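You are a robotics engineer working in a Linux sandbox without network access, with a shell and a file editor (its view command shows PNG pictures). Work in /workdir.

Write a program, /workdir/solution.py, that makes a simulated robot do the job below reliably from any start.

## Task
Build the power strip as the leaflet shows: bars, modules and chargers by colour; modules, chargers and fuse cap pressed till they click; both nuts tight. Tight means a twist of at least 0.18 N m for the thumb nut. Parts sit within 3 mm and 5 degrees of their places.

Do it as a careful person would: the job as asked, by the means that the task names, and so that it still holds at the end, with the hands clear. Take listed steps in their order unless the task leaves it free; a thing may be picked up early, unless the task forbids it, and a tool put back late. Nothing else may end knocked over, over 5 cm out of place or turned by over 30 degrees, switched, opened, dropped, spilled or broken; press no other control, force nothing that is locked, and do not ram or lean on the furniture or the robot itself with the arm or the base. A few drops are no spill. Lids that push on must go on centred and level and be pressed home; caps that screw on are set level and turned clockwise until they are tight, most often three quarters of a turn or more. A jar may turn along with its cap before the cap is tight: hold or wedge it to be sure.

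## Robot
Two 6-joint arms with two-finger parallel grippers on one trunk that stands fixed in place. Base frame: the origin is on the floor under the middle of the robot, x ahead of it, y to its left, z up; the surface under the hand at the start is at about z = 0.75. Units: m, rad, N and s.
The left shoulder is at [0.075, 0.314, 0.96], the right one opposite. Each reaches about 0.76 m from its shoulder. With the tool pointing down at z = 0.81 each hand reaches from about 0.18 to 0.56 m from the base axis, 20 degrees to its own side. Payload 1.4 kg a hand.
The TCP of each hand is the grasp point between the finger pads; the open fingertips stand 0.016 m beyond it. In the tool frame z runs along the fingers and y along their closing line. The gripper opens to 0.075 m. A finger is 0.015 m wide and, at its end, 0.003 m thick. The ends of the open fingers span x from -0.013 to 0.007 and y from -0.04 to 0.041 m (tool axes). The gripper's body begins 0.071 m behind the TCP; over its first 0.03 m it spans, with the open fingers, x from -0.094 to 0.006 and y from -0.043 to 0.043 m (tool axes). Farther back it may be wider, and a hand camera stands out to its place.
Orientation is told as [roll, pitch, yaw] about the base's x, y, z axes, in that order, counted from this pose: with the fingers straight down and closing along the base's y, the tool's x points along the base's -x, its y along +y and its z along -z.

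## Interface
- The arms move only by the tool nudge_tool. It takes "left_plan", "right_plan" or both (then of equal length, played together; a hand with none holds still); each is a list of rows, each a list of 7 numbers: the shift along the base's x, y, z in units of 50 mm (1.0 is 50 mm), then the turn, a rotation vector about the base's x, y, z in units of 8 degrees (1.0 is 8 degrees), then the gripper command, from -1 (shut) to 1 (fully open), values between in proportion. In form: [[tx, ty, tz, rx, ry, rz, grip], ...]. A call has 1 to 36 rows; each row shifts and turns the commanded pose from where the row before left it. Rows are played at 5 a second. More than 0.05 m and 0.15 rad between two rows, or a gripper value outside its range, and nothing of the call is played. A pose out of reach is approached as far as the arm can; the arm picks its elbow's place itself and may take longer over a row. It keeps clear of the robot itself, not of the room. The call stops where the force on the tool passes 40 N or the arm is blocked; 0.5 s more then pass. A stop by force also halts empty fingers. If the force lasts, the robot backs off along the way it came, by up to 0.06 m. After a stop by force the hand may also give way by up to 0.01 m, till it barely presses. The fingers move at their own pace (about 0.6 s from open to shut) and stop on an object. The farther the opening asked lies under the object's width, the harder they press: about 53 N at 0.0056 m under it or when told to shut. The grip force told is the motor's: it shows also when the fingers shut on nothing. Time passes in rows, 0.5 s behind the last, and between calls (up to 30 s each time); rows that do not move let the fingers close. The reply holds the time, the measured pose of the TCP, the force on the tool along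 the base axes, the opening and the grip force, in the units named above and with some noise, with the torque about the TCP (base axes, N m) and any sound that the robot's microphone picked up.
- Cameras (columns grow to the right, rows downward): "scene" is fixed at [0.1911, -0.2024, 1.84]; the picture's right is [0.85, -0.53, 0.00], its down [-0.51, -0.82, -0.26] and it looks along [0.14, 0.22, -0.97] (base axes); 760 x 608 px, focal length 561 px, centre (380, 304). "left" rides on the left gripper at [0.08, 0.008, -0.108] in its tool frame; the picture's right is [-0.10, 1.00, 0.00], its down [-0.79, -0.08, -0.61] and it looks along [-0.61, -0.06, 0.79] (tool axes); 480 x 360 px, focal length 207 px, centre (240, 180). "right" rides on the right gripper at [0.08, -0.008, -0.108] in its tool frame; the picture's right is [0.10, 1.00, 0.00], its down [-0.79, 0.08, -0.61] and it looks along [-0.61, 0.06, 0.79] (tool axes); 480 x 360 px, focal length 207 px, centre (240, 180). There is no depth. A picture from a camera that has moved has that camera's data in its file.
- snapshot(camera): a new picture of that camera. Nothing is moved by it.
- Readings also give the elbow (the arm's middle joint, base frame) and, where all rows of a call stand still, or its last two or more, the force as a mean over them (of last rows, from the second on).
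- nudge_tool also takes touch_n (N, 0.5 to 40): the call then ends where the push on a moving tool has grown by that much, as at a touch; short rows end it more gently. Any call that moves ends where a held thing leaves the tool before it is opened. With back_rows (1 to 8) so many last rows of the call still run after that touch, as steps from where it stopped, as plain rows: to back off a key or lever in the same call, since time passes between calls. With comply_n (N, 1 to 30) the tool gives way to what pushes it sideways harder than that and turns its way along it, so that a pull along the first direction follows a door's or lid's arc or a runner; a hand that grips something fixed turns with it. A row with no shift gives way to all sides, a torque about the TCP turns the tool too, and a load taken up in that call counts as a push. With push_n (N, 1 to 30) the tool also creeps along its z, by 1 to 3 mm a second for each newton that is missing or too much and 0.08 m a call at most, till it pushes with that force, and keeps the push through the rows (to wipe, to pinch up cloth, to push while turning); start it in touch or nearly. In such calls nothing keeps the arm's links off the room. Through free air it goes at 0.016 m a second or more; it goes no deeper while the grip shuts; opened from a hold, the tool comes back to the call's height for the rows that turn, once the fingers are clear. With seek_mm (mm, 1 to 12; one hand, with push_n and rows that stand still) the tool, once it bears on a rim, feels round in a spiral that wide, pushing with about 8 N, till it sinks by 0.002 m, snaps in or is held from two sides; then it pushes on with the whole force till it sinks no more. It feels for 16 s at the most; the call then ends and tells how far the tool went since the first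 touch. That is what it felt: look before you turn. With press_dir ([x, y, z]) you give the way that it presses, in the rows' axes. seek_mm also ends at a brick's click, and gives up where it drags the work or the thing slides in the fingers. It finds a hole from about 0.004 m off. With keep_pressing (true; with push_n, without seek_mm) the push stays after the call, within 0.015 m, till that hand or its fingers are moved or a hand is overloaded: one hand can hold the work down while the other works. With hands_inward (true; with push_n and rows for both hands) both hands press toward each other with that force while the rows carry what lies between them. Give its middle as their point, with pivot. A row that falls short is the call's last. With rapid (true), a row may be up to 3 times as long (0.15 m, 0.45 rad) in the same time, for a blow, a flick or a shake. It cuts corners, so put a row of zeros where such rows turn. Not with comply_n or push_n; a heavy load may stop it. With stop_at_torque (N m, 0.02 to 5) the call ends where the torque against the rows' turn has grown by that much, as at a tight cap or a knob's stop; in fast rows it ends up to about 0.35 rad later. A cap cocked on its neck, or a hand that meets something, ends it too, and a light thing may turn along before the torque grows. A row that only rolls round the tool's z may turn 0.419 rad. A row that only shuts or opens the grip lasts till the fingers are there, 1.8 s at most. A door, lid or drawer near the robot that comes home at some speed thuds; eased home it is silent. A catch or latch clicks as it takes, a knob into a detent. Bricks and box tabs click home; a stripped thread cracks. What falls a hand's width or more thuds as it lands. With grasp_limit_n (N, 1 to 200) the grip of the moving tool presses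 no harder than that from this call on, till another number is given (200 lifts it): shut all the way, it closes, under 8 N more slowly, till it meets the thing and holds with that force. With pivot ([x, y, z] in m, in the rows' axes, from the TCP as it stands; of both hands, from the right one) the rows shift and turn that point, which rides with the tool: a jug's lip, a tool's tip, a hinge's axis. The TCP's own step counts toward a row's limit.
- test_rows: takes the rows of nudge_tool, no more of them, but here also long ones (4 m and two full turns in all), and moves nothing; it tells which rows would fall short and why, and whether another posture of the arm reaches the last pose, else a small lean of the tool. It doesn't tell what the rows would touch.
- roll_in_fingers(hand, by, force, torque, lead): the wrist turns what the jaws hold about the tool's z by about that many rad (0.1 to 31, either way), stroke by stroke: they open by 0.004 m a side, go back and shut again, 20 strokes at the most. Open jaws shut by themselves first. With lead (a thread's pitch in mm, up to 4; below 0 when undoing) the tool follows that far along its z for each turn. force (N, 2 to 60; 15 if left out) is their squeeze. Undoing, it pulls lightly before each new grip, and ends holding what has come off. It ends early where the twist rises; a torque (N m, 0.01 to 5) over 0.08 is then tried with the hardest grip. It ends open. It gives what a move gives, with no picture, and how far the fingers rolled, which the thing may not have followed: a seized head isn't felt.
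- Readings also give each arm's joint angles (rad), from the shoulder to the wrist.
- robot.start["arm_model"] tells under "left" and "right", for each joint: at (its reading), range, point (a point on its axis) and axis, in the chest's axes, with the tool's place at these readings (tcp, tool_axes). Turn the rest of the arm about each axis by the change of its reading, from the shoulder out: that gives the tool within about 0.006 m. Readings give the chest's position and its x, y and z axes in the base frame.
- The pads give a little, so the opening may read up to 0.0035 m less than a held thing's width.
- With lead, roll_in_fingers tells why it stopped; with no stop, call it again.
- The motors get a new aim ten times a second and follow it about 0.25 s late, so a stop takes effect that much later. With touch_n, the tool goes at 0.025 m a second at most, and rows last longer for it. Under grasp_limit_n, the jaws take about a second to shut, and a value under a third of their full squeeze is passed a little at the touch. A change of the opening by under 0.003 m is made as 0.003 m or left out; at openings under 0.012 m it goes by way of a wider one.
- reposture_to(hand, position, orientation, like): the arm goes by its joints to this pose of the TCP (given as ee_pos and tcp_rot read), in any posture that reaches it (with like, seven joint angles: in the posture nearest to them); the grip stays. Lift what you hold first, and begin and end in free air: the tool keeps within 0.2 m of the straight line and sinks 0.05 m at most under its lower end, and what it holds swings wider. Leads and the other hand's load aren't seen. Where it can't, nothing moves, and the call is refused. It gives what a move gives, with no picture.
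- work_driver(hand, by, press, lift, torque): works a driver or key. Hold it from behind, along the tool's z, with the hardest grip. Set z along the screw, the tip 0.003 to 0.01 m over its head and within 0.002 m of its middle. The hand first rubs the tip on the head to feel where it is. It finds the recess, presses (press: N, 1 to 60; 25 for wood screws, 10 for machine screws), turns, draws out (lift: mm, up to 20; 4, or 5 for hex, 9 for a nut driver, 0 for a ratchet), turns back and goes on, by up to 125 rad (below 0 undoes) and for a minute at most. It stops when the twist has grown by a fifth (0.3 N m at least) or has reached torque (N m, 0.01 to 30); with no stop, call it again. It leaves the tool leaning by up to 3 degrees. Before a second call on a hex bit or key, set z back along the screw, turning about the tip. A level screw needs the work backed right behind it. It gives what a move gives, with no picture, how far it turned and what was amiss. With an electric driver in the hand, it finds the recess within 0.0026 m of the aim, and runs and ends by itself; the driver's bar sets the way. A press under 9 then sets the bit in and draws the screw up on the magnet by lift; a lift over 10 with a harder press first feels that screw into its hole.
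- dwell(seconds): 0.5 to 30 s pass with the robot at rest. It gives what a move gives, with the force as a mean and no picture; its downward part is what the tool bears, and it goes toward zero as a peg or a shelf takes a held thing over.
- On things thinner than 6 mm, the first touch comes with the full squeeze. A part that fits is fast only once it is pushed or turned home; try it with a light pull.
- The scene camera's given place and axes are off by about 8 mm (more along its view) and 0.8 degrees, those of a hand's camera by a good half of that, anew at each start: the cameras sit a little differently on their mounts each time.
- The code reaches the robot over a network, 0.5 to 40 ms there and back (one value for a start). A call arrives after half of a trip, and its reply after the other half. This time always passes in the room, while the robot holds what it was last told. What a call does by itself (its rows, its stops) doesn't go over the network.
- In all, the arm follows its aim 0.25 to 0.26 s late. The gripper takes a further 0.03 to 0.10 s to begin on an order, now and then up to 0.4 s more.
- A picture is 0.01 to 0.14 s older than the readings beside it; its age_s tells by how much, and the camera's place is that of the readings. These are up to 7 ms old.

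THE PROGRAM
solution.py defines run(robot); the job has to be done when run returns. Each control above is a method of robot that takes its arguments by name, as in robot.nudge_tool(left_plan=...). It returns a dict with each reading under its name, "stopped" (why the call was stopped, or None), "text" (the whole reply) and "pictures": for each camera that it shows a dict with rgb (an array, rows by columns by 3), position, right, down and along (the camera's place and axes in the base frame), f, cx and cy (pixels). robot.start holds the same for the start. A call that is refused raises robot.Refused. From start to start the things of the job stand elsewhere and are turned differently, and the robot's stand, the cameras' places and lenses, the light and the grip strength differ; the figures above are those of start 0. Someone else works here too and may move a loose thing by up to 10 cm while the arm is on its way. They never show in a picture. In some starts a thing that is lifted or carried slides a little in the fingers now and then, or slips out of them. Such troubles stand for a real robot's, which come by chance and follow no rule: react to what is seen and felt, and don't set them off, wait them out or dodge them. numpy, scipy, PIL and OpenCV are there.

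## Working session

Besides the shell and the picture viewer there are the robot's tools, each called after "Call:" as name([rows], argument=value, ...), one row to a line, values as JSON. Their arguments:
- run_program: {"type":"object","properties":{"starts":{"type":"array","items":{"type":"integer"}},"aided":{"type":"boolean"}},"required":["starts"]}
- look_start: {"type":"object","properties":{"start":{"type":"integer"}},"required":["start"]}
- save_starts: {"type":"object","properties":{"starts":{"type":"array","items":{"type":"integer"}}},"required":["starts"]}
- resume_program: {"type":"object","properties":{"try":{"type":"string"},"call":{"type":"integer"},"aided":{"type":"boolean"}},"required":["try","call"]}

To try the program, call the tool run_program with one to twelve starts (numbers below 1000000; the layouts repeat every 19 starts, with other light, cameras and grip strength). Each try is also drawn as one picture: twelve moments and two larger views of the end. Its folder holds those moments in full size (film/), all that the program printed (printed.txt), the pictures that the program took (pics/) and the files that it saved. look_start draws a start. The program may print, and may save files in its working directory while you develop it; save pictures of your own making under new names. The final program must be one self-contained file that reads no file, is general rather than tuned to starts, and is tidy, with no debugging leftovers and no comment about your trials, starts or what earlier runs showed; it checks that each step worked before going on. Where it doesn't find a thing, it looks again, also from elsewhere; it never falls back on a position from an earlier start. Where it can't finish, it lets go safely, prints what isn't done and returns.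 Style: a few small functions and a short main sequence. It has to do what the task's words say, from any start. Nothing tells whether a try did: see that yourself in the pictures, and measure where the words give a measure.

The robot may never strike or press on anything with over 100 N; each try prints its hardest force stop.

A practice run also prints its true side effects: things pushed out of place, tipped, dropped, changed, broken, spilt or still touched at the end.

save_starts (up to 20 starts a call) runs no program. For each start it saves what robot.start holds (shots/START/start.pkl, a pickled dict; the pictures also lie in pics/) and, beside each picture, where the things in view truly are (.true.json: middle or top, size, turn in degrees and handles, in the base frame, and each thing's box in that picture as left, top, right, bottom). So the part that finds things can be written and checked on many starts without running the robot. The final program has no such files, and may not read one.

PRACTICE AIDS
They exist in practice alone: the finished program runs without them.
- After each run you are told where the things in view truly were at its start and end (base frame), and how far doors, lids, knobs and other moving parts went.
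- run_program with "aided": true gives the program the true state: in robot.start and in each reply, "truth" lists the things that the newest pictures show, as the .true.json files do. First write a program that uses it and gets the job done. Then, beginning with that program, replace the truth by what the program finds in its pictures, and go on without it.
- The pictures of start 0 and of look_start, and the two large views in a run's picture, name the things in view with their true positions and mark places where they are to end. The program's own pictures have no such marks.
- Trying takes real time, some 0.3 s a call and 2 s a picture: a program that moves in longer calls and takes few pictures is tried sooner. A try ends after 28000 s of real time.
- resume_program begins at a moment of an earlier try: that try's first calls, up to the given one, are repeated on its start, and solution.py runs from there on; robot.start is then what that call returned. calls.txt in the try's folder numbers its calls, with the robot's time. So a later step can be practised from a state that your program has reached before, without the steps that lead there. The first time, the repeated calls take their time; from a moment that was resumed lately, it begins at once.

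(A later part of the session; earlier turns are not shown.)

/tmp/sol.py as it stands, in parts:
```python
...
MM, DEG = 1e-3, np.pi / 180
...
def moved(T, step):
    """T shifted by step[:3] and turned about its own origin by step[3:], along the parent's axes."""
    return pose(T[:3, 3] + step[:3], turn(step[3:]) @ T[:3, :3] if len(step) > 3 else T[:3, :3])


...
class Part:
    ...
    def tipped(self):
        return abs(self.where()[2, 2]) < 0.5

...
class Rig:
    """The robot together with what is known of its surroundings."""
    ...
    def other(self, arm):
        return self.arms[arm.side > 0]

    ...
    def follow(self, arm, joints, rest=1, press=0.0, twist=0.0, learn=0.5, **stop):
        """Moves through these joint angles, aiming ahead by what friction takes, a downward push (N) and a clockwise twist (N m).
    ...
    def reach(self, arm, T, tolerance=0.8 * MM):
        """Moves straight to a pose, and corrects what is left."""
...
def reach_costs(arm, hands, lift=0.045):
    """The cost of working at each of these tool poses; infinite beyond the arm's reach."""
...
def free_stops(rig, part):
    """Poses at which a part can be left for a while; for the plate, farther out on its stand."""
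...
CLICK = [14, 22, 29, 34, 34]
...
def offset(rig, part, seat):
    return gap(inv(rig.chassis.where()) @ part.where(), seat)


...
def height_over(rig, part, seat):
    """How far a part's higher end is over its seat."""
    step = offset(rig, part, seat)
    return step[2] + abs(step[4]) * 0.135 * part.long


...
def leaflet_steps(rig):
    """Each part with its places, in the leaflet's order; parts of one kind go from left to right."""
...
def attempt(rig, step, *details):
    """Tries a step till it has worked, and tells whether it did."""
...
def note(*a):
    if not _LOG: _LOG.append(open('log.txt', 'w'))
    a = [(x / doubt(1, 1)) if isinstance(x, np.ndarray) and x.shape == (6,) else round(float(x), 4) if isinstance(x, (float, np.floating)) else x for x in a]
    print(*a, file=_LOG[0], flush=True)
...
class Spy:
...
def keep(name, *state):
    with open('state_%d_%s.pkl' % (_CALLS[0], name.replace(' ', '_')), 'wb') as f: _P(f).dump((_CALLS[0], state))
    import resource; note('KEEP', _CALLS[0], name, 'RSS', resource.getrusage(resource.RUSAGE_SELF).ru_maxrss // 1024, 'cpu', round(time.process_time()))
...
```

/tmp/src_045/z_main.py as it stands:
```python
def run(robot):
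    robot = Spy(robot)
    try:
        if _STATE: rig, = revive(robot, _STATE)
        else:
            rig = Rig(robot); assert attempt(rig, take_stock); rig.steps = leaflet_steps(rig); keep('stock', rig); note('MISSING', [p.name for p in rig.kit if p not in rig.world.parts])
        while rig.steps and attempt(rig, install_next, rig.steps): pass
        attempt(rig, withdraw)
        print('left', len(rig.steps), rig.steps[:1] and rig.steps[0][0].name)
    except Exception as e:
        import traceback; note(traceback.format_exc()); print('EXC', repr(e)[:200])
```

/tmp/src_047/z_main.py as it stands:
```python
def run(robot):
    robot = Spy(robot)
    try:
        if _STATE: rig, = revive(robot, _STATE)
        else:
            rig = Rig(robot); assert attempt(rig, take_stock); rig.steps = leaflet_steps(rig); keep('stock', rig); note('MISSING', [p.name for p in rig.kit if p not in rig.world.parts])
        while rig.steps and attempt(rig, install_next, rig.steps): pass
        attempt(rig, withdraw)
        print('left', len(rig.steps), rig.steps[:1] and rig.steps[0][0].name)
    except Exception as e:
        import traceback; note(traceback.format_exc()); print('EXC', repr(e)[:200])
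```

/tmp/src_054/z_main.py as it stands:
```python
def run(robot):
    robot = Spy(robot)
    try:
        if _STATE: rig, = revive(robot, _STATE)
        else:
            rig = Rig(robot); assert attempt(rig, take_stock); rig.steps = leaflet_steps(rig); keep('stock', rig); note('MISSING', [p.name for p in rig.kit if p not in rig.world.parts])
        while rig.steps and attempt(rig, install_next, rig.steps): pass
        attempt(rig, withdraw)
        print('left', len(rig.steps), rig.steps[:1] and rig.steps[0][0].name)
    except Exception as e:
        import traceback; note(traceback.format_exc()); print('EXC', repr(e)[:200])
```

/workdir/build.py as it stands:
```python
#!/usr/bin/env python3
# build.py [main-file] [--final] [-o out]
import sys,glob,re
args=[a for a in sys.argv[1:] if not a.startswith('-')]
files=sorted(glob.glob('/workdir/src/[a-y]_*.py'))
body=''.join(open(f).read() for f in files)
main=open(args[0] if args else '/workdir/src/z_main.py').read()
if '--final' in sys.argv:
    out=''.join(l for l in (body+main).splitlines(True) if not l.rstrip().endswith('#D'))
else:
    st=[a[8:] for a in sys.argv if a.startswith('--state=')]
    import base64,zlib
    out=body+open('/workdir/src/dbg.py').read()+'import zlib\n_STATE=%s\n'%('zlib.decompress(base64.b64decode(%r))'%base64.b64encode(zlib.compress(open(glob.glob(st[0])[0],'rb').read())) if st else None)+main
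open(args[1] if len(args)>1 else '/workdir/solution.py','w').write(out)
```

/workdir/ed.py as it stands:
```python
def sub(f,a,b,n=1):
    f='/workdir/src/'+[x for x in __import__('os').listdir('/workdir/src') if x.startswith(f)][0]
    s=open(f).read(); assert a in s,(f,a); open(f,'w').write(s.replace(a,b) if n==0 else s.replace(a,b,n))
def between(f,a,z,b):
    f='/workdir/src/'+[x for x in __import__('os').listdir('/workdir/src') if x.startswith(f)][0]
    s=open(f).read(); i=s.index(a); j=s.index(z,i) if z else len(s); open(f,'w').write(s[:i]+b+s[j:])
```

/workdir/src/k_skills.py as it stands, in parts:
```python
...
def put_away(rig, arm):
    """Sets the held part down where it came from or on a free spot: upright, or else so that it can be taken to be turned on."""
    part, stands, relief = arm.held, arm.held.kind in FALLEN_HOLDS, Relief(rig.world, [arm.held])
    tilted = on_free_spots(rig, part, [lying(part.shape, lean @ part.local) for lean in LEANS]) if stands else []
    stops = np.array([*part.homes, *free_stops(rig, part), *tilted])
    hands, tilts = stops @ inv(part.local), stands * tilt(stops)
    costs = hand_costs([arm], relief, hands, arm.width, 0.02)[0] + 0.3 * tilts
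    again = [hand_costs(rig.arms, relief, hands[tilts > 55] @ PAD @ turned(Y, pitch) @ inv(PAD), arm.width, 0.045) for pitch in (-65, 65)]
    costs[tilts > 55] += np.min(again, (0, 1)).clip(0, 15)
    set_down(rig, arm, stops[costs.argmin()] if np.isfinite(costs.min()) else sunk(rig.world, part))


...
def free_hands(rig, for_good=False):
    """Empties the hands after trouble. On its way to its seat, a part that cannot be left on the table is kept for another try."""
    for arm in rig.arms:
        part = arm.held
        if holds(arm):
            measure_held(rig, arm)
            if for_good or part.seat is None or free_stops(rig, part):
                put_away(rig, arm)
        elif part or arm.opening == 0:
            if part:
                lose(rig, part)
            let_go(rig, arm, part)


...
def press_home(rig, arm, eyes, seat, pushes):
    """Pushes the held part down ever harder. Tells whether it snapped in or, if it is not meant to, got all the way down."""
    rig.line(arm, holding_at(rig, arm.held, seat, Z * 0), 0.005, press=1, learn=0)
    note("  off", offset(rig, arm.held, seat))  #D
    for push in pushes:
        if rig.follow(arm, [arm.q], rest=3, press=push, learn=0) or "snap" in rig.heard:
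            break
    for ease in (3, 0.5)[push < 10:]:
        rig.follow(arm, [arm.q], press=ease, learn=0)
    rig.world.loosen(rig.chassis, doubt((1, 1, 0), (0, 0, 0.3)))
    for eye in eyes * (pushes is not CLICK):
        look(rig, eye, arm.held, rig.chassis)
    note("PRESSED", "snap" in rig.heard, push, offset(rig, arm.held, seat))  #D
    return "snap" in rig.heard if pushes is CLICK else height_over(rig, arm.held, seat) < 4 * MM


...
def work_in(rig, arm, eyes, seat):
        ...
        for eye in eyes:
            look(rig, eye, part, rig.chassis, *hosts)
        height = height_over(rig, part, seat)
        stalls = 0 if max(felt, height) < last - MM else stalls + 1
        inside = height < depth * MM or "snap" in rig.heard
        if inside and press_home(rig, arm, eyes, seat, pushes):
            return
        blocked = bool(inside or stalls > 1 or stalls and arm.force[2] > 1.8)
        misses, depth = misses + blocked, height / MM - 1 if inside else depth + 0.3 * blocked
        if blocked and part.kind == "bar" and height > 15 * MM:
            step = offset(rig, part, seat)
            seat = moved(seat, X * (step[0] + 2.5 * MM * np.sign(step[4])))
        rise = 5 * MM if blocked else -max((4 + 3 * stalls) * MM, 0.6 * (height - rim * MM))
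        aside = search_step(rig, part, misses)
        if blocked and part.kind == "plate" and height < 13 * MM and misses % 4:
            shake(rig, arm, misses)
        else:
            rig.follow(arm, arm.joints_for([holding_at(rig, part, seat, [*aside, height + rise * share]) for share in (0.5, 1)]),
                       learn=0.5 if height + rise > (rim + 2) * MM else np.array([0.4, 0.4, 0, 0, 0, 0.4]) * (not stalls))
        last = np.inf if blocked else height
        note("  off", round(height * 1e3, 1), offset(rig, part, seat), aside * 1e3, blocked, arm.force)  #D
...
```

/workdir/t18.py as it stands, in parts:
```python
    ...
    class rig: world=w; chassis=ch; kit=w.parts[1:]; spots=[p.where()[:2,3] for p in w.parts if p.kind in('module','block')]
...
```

View /workdir/v/a.png

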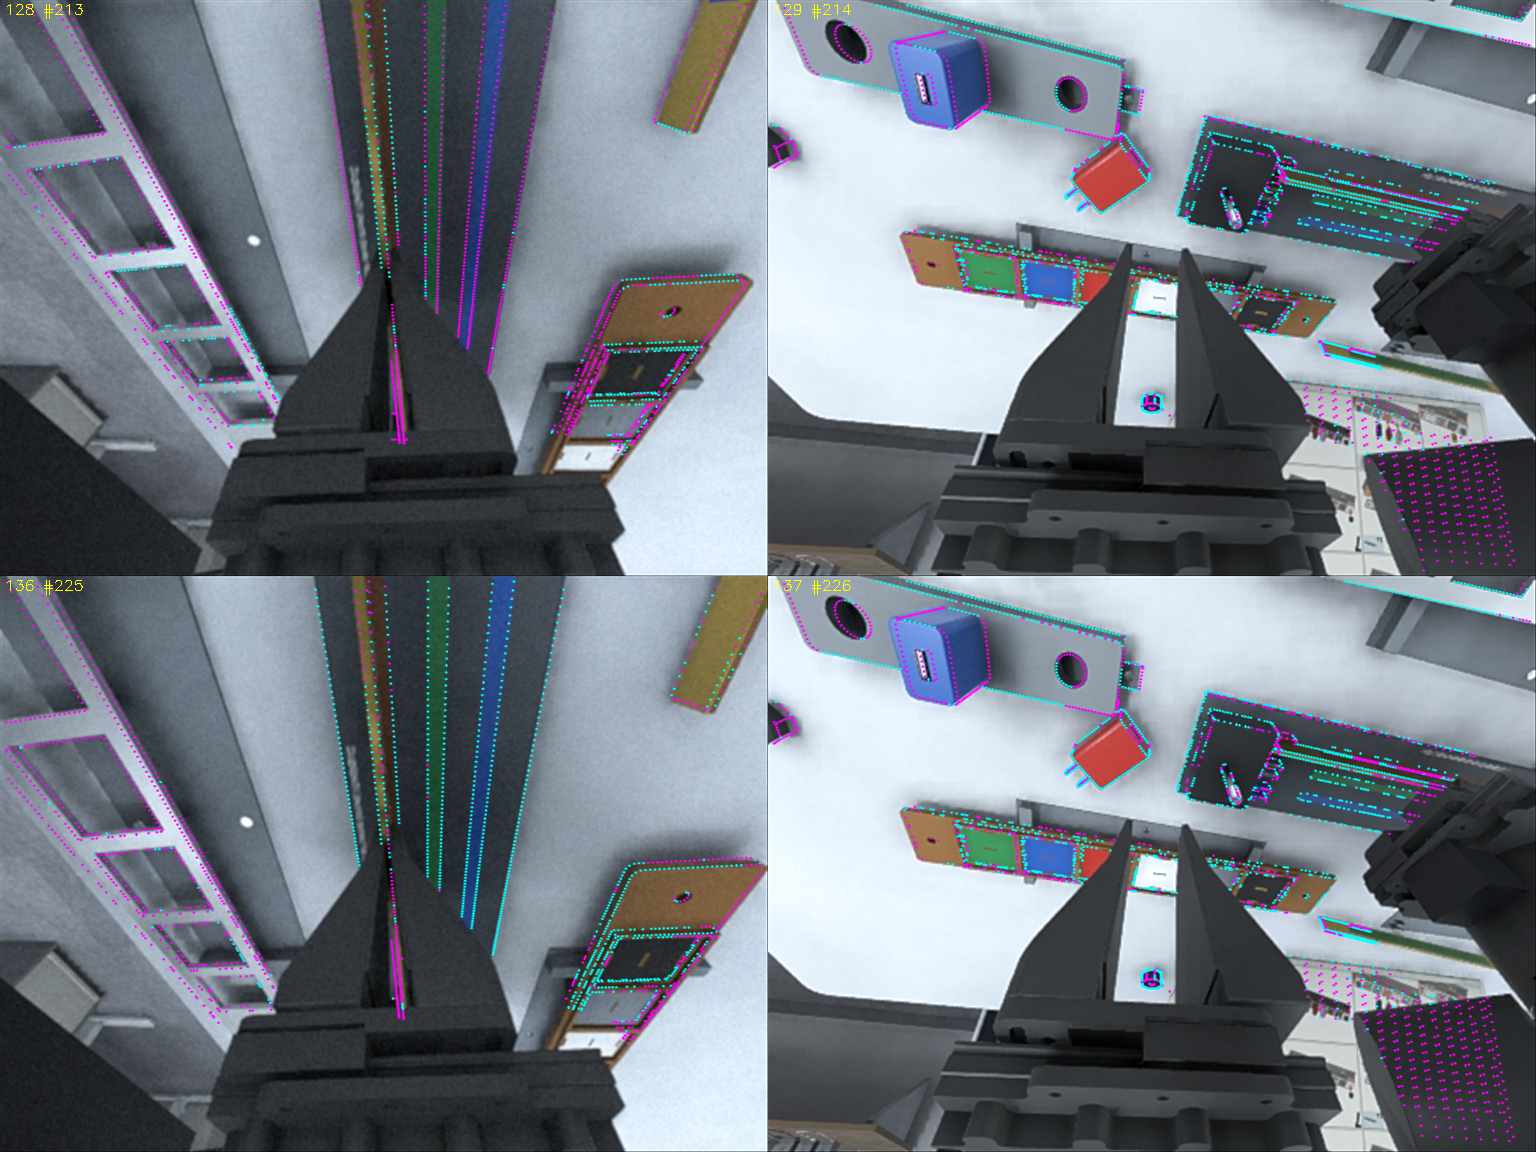

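```bash
cd /workdir && cat src/i_plan.py; cat t18.py
```

```text
# ---------------------------------------------------------------- planning

def box_points(low, high, spacing):
    points = np.stack(np.meshgrid(*[np.linspace(a, b, int((b - a) / spacing) + 2) for a, b in zip(low, high)]), -1)
    return points[((points == low) | (points == high)).any(-1)] * MM


def finger_points():
    rows = [[z] + [np.interp(z, FINGER_LEVELS[:, 0], column) for column in FINGER_LEVELS.T[1:]] for z in np.arange(16, -66, -4.5)]
    return np.array([(x, side * y, z) for z, far, close, *faces in rows for y in faces for side in ENDS
                     for x in np.linspace(far, close, int((close - far) / 6) + 2)]) * MM


# The robot's chest, with as much of the space under it as a hand rises when it lifts a part.
CHEST_LOW, CHEST_HIGH = np.array([(-0.163, -0.45, 0.78), (0.163, 0.45, 0.88)])
SIGHT_LINE = np.linspace((80, 0, -108), (0, 0, 16), 16) * MM
FINGER_POINTS = finger_points()
BULK_POINTS = np.vstack([box_points((-94, -46, -101), (6, 46, -69), 13), box_points((-80, -36, -210), (-8, 36, -101), 25),
                         box_points((-94, -43, -66), (-80, 43, -54), 15),
                         apply(shifted(80, 0, -108) @ turned(Y, -37.6), box_points((-22, -31, -30), (7, 31, 2), 13))])


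def fingers_at(opening):
    return FINGER_POINTS + np.sign(FINGER_POINTS) * Y * opening / 2


def body_room(places):
    """How far these points stay from the robot's chest and shoulders."""
    return min(np.maximum(CHEST_LOW - places, places - CHEST_HIGH).max(1).min(), size(np.abs(places[:, :2]) - (0.06, 0.3)).min() - 0.055)


def overhang(places):
    """How far these points have to move ahead to be well in front of the robot's chest."""
    return ((CHEST_HIGH[0] + 0.025 - places[..., 0]) * (np.abs(places) < CHEST_HIGH + 0.02).all(-1)).max(-1)


class Relief:
    """The heights of all known things over the table, in cells of a millimetre."""

    def __init__(self, world, without=()):
        heights = np.full((900, 1500), TABLE, np.float32)
        solids = [apply(part.where(), solid) for part in world.parts if part not in without for solid in part.shape.solids]
        solids += [apply(part.homes[0], STAND) for part in world.parts if part.fitted and part.kind in ("deck", "plate")]
        for solid in sorted(solids, key=lambda solid: solid[:, 2].max()):
            cv2.fillConvexPoly(heights, cv2.convexHull(self.cells(solid)[:, ::-1].copy()), solid[:, 2].max())
        self.heights = {0: heights}

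    def cells(self, points):
        return np.clip((points[..., :2] - GRID[0, 0]) / MM + 0.5, 0, [899, 1499]).astype(np.int32)

    def room(self, poses, points, margin):
        """How high the points stay, at each pose, over whatever lies within the margin (mm) of them."""
        if margin not in self.heights:
            self.heights[margin] = cv2.dilate(self.heights[0], cv2.getStructuringElement(cv2.MORPH_ELLIPSE, (2 * margin + 1,) * 2))
        if len(poses) > 500:
            return np.concatenate([self.room(half, points, margin) for half in np.array_split(poses, 2)])
        places = apply_each(poses, points)
        cells = self.cells(places)
        return (places[..., 2] - self.heights[margin][cells[..., 0], cells[..., 1]]).min(1)


# How each kind is gripped: the closing line as a turn of the part's y, the width, the middle of the pads and a cost.
HOLDS = {
    "bar": [(np.eye(4), 3, (0, 0, z), cost) for z, cost in ((3, 0), (5, 1), (7, 2.5))]
    + [(turned(X, -90), 18, (0, y, 0), cost) for y, cost in ((3, -0.9), (5.5, -0.5), (7.5, 0.5), (8.5, 1.5), (9.5, 2.5))],
    "deck": [(np.eye(4), 56, (0, 0, z), cost) for z, cost in ((2, 0), (5, 1))]
    + [(turned(Z, 90), 5, (0, y, z), 2 * z - 22 + abs(y) / 20) for y in (-10, 0, 10) for z in (14, 15.5)],
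    "plate": [(np.eye(4), 58, (0, 0, z), cost) for z, cost in ((2, 0), (5, 1), (9, 20))]
    + [(turned(Z, 90), 8.7, (0, 0, z), cost) for z, cost in ((4, 3), (7, 12), (9, 20))],
    "module": [(turned(Z, yaw), 40, (0, 0, z), cost) for yaw in (0, 90) for z, cost in ((22, 0), (25, 1))],
    "block": [(turned(Z, yaw), width, (0, 0, z), cost) for yaw, width in ((0, 56), (90, 34)) for z, cost in ((13, 0), (16, 0.5))],
    "nut": [(turned(Z, 11.25 * k), (28.6, 28, 26.4, 28)[k % 4], (0, 0, z), cost + (3, 4, 0, 4)[k % 4])
            for k in range(16) for z, cost in ((12, 0), (15, 0.5), (19, 3))],
    "fuse": [(turned(Z, yaw), 6.3, (0, 0, 29), 0) for yaw in range(0, 180, 20)] + [(np.eye(4), 6.3, (-x, 0, 31), x) for x in (6, 7, 8)],
    "cap": [(turned(Z, yaw), 20.3, (0, 0, z), cost) for yaw in range(0, 180, 15) for z, cost in ((16, 0), (21, 1))],
    "charger": [(turned(Z, yaw), width, (x, 0, z), abs(z - 28) / 8 + abs(x) / 4) for yaw, width in ((0, 33), (90, 22))
                for z in (10, 19, 28, 37) for x in ((0,) if yaw else (-8, -4, 0, 4, 8))]
    + [(turned(X, 90), 44, (x, 0, 22), 4) for x in (-13, 13)]}
# The holds for parts that have to be turned upright; the last of each kind only serves to free a wedged part.
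FALLEN_HOLDS = {
    "module": [(turned(Z, yaw), 44, (0, 0, z), cost) for yaw in (0, 90) for z, cost in ((8, 0), (4, 1))] + [(turned(X, 90), 30, (0, 0, 15), 0)],
    "block": [(turned(Z, yaw), width, (0, 0, 10), 0) for yaw, width in ((0, 56), (90, 34))] + [(turned(X, 90), 20, (0, 0, 10), 0)],
    "nut": [(turned(Z, yaw), 26.4, (0, 0, z), 0) for yaw in np.arange(22.5, 180, 45) for z in (5, 11)] + [(turned(X, 90), 17, (0, 0, 8.5), 0)],
    "cap": [(turned(Z, yaw), 20.3, (0, 0, z), 0) for yaw in range(0, 180, 10) for z in (9, 15)] + [(turned(X, 90), 24, (0, 0, 12), 0)]}
PAD, BAR_HEIGHT = shifted(0, 0, 8), 18 * MM
# How much wider than a part the fingers may open, each with the room (mm) that they then need.
GAPES = ((14 * MM, 4), (9 * MM, 2), (5 * MM, 1))


class Grasps:
    """All ways to hold a part: the tool's pose in its frame, the width between the fingers, and a cost.

    A bar taken with the hand leaning sideways tips to lie flat between the pads, so it is then held otherwise than taken."""

    def __init__(self, part, alongs=None):
        alongs = alongs or {"bar": range(-64, 65, 32), "plate": (-50, 0, 50)}.get(part.kind, (0,))
        rolls = {"bar": range(-10, 11) if part.tipped() else range(-42, 43, 3), "deck": range(-9, 10, 3), "plate": (-6, 0, 6)}.get(part.kind, (0,))
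        pitches = range(-42, 43, 6) if part.long else range(-175, 181, 5) if part.kind == "charger" or tilt(part.where()) > 35 else range(-42, 61, 3)
        shorts = {"nut": (0, 5), "cap": (0, 5), "module": (0, -10)}.get(part.kind, (0,))
        holds = (FALLEN_HOLDS if part.fallen() else HOLDS)[part.kind]
        hands, rows = np.array([turned(Y, -pitch) @ DOWN @ inv(PAD) for pitch in pitches]), []
        for (line, width, middle, cost), along, flip, roll, short in product(holds, alongs, (0, 180), rolls, shorts):
            pads = shifted(along) @ shifted(*middle) @ line @ turned(Z, flip) @ shifted(-short)
            pinch = shifted(z=(1 - middle[2]) / 2 * (width == 3))
            taken = pads @ pinch @ turned(X, roll) @ inv(pinch) @ hands
            cost += abs(along) * (1 + cost) / 25 + 1.5 * abs(short) + abs(roll) * (3 if width == 18 else 0.5)
            rows += zip(taken, pads @ hands if width == 3 else taken, repeat(width * MM), cost + np.abs(pitches) * (width == 18))
        self.taken, self.held, self.widths, self.costs = map(np.array, zip(*rows))


def raised(poses, height):
    poses = np.array(poses)
    poses[..., 2, 3] += height
    return poses


def reach_costs(arm, hands, lift=0.045):
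    """The cost of working at each of these tool poses; infinite beyond the arm's reach."""
    q, above = arm.joints_for(hands), arm.joints_for(raised(hands, lift))
    room = np.minimum(joint_room(q), joint_room(above))
    lean, stretch = np.arccos(np.clip(-hands[..., 2, 2], -1, 1)), np.maximum(45 * DEG - q[..., 2], 0)
    cost = (lean / (30 * DEG)) ** 2 + 2 * np.maximum(1 - room / (20 * DEG), 0) ** 2 + 0.1 * q[..., 5] ** 2 + (stretch / (6 * DEG)) ** 2
    return np.where((room > 2 * DEG) & (lean < 62 * DEG) & (q[..., 0] * arm.side > -1.15) & (q[..., 1] > 0), cost, np.inf)


def crowd_costs(relief, hands, widths):
    """The cost of the open hand's nearness to other things; infinite where it would touch them."""
    costs = np.interp(relief.room(hands, BULK_POINTS, 7), [0, 5 * MM, 18 * MM], [18, 3, 0], np.inf)
    for width in np.unique(widths):
        chosen = np.flatnonzero((widths == width) & np.isfinite(costs))
        costs[chosen] += np.select([relief.room(hands[chosen], fingers_at(width + gape), margin) > 0.7 * MM for gape, margin in GAPES],
                                   [0, 0.5, 2], np.inf)
        for index in chosen[hands[chosen, 0, 3] < 0.35]:
            room = body_room(apply(hands[index], np.vstack([fingers_at(width + 0.014), BULK_POINTS])))
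            costs[index] += np.interp(room, [2 * MM, 14 * MM, 28 * MM], [40, 8, 0], np.inf) + 100 * overhang(apply(hands[index], SIGHT_LINE))
    return costs


def hand_costs(arms, relief, hands, width, lift=0.0):
    """For each arm, the cost of having the hand at each of these poses."""
    costs = np.array([reach_costs(arm, hands, lift) for arm in arms])
    open_ = np.isfinite(costs).any(0)
    costs[:, open_] += crowd_costs(relief, hands[open_], np.full(open_.sum(), width))
    return costs


def cheapest_way(world, part, grasps, goals, stops):
    """The cheapest chain of carries from where a part lies to a goal, by way of the stops.

    Gives its first carry: the arm, the grasp, and the number of the goal or stop at which it ends."""
    places, relief = np.array([part.where(), *goals, *stops]), Relief(world, [part])
    holds = [grasps.taken] + [grasps.held] * (len(places) - 1)
    needs = [(0.015, 1)] + [(0.045, 2)] * len(goals) + [(0.03, 1)] * len(stops)
    costs = np.array([[weight * reach_costs(arm, place @ hold, lift) + (np.inf if arm.held else grasps.costs / 2) for arm in world.arms]
                      for place, hold, (lift, weight) in zip(places, holds, needs)], np.float32)
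    costs[0] += 5 * sum(size((places[0] @ grasps.taken - failed)[:, :3, :3]).max(1) < 0.25 for failed in part.failed)
    checked = set()
    while True:
        reached, carries = np.r_[0, np.full(len(places) - 1, np.inf)], {0: []}
        for _ in range(3):
            taken = reached[:, None, None] + costs
            total = (taken.min(0) + costs).reshape(len(places), -1) + 3 * (1 + len(part.homes))
            for end in np.flatnonzero(total.min(1) < reached):
                arm, grasp = divmod(total[end].argmin(), len(grasps.held))
                start = taken[:, arm, grasp].argmin()
                reached[end], carries[end] = total[end].min(), carries[start] + [(arm, grasp, end)]
        goal = 1 + reached[1:1 + len(goals)].argmin()
        if goal not in carries:
            if part.parent not in world.arms:
                part.stuck += 1
                world.forget(part)
            raise Trouble("no hand can bring it to its place")
        fresh = {0, *[end for _, _, end in carries[goal]]} - checked
        if not fresh:
            arm, grasp, end = carries[goal][0]
            note("way", part.name, reached[goal], [(int(a), int(g), int(e)) for a, g, e in carries[goal]], len(goals), len(checked))  #D
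            return world.arms[arm], (grasps.taken[grasp], grasps.held[grasp], grasps.widths[grasp]), end - 1
        for index in fresh:
            open_ = np.flatnonzero(np.isfinite(costs[index]).any(0))
            costs[index][:, open_] += crowd_costs(relief, places[index] @ holds[index][open_], grasps.widths[open_])
        checked |= fresh


def route(world, arm, T):
    """Readings along the lowest way to a tool pose that passes clear over everything, and in front of the robot's chest."""
    relief, goal = Relief(world, [arm.held]), arm.joints_for(T)
    load = [apply(arm.held.local, arm.held.shape.points[::5])] if arm.held else []
    points = np.vstack([fingers_at(max(arm.width, arm.opening))[::3], BULK_POINTS, *load])
    count = int(np.abs((goal - arm.q) * [2, 2, 2, 1.3, 1.3, 1]).max() / (0.08 if arm.held else 0.12)) + 1
    level = np.array([arm.where(q) for q in np.linspace(arm.q, goal, count + 1)])
    level[:, 0, 3] += overhang(apply_each(level, points))
    needed = np.maximum((0.035 if arm.held and arm.held.long else 0.018) - relief.room(level, points, 18), 0)
    lifts = np.minimum(np.maximum.accumulate(needed), np.maximum.accumulate(needed[::-1])[::-1])
    poses = np.array([arm.where(), level[0], *raised(level, lifts), level[-1], arm.where(goal)])
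    joints = arm.joints_for(poses[1:][np.abs(np.diff(poses, axis=0)).max((1, 2)) > 2 * MM][:-1])
    joints[:, 3:] = np.clip(joints, JOINT_LOW + 0.02, JOINT_HIGH - 0.02)[:, 3:]
    note("route", arm.name, count, lifts.max(), relief.room(np.array([arm.where(q) for q in [*joints, goal]]), points, 4).min())  #D
    return [*joints, goal]


# offline planner over stored worlds: t18.py [layouts] ; env K=regex of names to show always
from t11 import *
import glob,sys,os,re
WAY=[]
S.note=lambda *a:WAY.append(a)
def cw(*a):
    try: return cheapest_way(*a)
    except Trouble: return None
def desc(arm,h):
    q=arm.joints_for(h)/DEG
    return 'ln%d r%d e%d w%d'%(np.arccos(-h[2,2])/DEG,round(np.arcsin(h[2,1])/DEG),q[2],q[5])
def one(f):
    out=[]
    w,views,tr=pickle.load(open(f,'rb')); ch=w.parts[0]; out.append('L%d'%(int(f[-6:-4])%19))
    for p in w.parts: p.__dict__={**Part(p.name).__dict__,**p.__dict__}; p.shape=SHAPES[p.name]
    fh=[p for p in w.parts if p.name=='fuse holder']
    if fh and not [p for p in w.parts if p.name=='fuse']: w.put(w.add('fuse'),None,fh[0].where()@shifted(z=3),doubt(1,1))
    class rig: world=w; chassis=ch; kit=w.parts[1:]; spots=[p.where()[:2,3] for p in w.parts if p.kind in('module','block')]
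    for part,Se in leaflet_steps(rig):
        name=part.name
        t=time.time(); G=Grasps(part); goals=[ch.where()@s for s in Se]
        if re.search(os.environ.get('ONLY','.'),name):
          st=free_stops(rig,part)
          if part.kind=='bar' and part.tipped():
            T=part.where(); G=Grasps(part,[45*np.sign(T[1,0])]); goals=[pose([0.35,-0.06,0.87])@turned(Z,-50)@turned(Y,-45)@turned(Z,90*np.sign(T[1,0])-heading(T[:3,0]))@pose(axes=T[:3,:3])]
          WAY.clear(); way=cw(w,part,G,goals,st); cost=way and WAY[0][2]
          if way:
            pl=[part.where(),*goals,*st]; at=0; s=''
            for a,g,e in WAY[0][3]:
                arm=w.arms[a]; s+=' | %s w%d %s %s -> %s'%(arm.name[0],G.widths[g]*1e3,((G.held[g]@PAD)[:3,3]*1e3).round().astype(int).tolist(),desc(arm,pl[at]@(G.held if at else G.taken)[g]),desc(arm,pl[e]@G.held[g])); at=e
            if cost>8+6*len(WAY[0][3]) or (part.long and cost>7): out.append('  %s %.1f %s'%(name,cost,s))
          else: out.append('  NONE %s %s'%(name,part.where()[:3,3]*1e3))
        part.homes,part.fitted=[part.where()],True; part.parent,part.local=ch,Se[0]
    return '\n'.join(out)
from multiprocessing import Pool
fs=[f for f in sorted(glob.glob('/tmp/w_*.pkl')) if len(sys.argv)==1 or str(int(f[-6:-4])%19) in sys.argv]
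for o in map(one,fs): print(o,flush=True)
```

```bash
cd /workdir && export OMP_NUM_THREADS=1 && ls /tmp/w_*.pkl | wc -l && sed -i 's/or (part.long and cost>7)/or (part.long and cost>float(os.environ.get("C",7)))/' t18.py && C=0 ONLY='brown bar' python3 t18.py > /tmp/plan_old.txt; python3 - <<'E'
from ed import *
sub('i_','''def reach_costs(arm, hands, lift=0.045):
    """The cost of working at each of these tool poses; infinite beyond the arm's reach."""''','''def reach_costs(arm, hands, lift=0.045, spare=False):
    """The cost of working at each of these tool poses; infinite beyond the arm's reach. Spare reach lets a hand follow a bar that swings."""''')
sub('i_','''(stretch / (6 * DEG)) ** 2
''','''(stretch / (6 * DEG)) ** 2
    cost += spare * np.interp(q[..., 2], [45 * DEG, 60 * DEG], [1.5, 0])
''')
sub('i_','''    needs = [(0.015, 1)] + [(0.045, 2)] * len(goals) + [(0.03, 1)] * len(stops)
    costs = np.array([[weight * reach_costs(arm, place @ hold, lift) + (np.inf if arm.held else grasps.costs / 2) for arm in world.arms]
                      for place, hold, (lift, weight) in zip(places, holds, needs)], np.float32)''','''    needs = [(1, 0.015)] + [(2, 0.045, part.kind == "bar" and not part.tipped())] * len(goals) + [(1, 0.03)] * len(stops)
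    costs = np.array([[weight * reach_costs(arm, place @ hold, *need) + (np.inf if arm.held else grasps.costs / 2) for arm in world.arms]
                      for place, hold, (weight, *need) in zip(places, holds, needs)], np.float32)''')
sub('k_','''    for ease in (3, 0.5)[push < 10:]:
        rig.follow(arm, [arm.q], press=ease, learn=0)
''','''    lowest = height_over(rig, arm.held, seat)
    for ease in (3, 0.5)[push < 10:]:
        rig.follow(arm, [arm.q], press=ease, learn=0)
    rebound = max(height_over(rig, arm.held, seat) - lowest, 0) * (push < 10)
''')
sub('k_','''else height_over(rig, arm.held, seat) < 4 * MM''','''else height_over(rig, arm.held, seat) - rebound < 4 * MM''')
sub('k_','''        misses, depth = misses + blocked, height / MM - 1 if inside else depth + 0.3 * blocked
        if blocked and part.kind == "bar" and height > 15 * MM:
            step = offset(rig, part, seat)
            seat = moved(seat, X * (step[0] + 2.5 * MM * np.sign(step[4])))
''','''        misses, depth = misses + blocked, max(height / MM - 1, 3 * (pushes is not CLICK)) if inside else depth + 0.3 * blocked
        if blocked and part.kind == "bar" and height > 15 * MM:
            seat = moved(seat, X * np.clip(offset(rig, part, seat)[4] / DEG * 3, -1.7, 1.7) * MM)
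''')
sub('k_','''            if for_good or part.seat is None or free_stops(rig, part):''','''            if for_good or part.seat is None or free_stops(rig, part) or part.kind == "bar" and len(part.failed) % 3 == 0:''')
sub('k_','''    stops = np.array([*part.homes, *free_stops(rig, part), *tilted])''','''    homes = [home for other in rig.kit if other is part or other.fitted and other.kind == part.kind == "bar" for home in other.homes]
    stops = np.array([*homes, *free_stops(rig, part), *tilted])''')
E
C=0 ONLY='brown bar' python3 t18.py > /tmp/plan_new.txt; paste -d'\n' <(grep -v ^L /tmp/plan_old.txt) <(grep -v ^L /tmp/plan_new.txt) | cut -c13- | paste - - | head -40
```

```text
10
20.2  | l w3 [64, 0, 3] ln39 r18 e43 w-77 -> ln35 r0 e50 w-51	22.0  | l w3 [64, 0, 3] ln45 r18 e43 w-79 -> ln41 r0 e58 w-51
3.2  | l w3 [0, 0, 3] ln0 r0 e60 w-68 -> ln0 r0 e70 w-40	3.2  | l w3 [0, 0, 3] ln0 r0 e60 w-68 -> ln0 r0 e70 w-40
4.3  | l w3 [0, 0, 3] ln17 r0 e51 w-66 -> ln17 r0 e58 w-39	4.6  | l w3 [0, 0, 3] ln17 r0 e51 w-66 -> ln17 r0 e58 w-39
8.3  | l w3 [0, 0, 3] ln10 r-9 e44 w96 -> ln6 r0 e53 w-54	8.6  | l w3 [0, 0, 3] ln14 r9 e43 w-79 -> ln12 r0 e62 w-56
6.8  | l w3 [0, 0, 3] ln5 r-6 e42 w88 -> ln0 r0 e69 w-57	6.8  | l w3 [0, 0, 3] ln5 r-6 e42 w88 -> ln0 r0 e69 w-57
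22.7  | l w3 [0, 0, 5] ln37 r30 e43 w-71 -> ln23 r0 e60 w-46	22.7  | l w3 [0, 0, 5] ln37 r30 e43 w-71 -> ln23 r0 e60 w-46
4.3  | l w3 [0, 0, 3] ln18 r0 e50 w-67 -> ln18 r0 e57 w-40	4.8  | l w3 [0, 0, 3] ln18 r0 e50 w-67 -> ln18 r0 e57 w-40
3.3  | l w3 [0, 0, 3] ln5 r0 e69 w-59 -> ln5 r0 e57 w-31	3.7  | l w3 [0, 0, 3] ln11 r0 e75 w-60 -> ln11 r0 e68 w-32
14.4  | l w3 [0, 0, 3] ln33 r15 e42 w-77 -> ln29 r0 e47 w-52	15.8  | l w3 [64, 0, 3] ln27 r15 e46 w-83 -> ln23 r0 e59 w-58
3.2  | l w3 [0, 0, 3] ln0 r0 e68 w-63 -> ln0 r0 e62 w-36	3.2  | l w3 [0, 0, 3] ln0 r0 e68 w-63 -> ln0 r0 e62 w-36
```

```bash
cd /workdir && python3 - <<'E'
from ed import *
sub('k_','''- lowest, 0) * (push < 10)''','''- lowest, 0) * (arm.held.kind == "bar")''')
E
cat > exp/m_bars.py <<'E'
def run(robot):
    robot = Spy(robot)
    try:
        rig = Rig(robot); assert attempt(rig, take_stock); rig.steps = leaflet_steps(rig)
        rig.steps = [s for s in rig.steps if s[0].kind in ('bar', 'deck')]; keep('stock', rig)
        while rig.steps and attempt(rig, install_next, rig.steps): pass
        print('left', len(rig.steps))
    except Exception as e:
        import traceback; note(traceback.format_exc()); print('EXC', repr(e)[:200])
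    __import__('sys').stdout.flush(); __import__('sys').tracebacklimit = 0; raise SystemError('experiment')
E
python3 build.py exp/m_bars.py; rm -rf runs/00[2-9]_* runs/01*_* runs/02*_* runs/03[0-7]_*/shots.pkl runs/03[0-7]_*/pics; du -sh runs
```

```text
39G	runs
```

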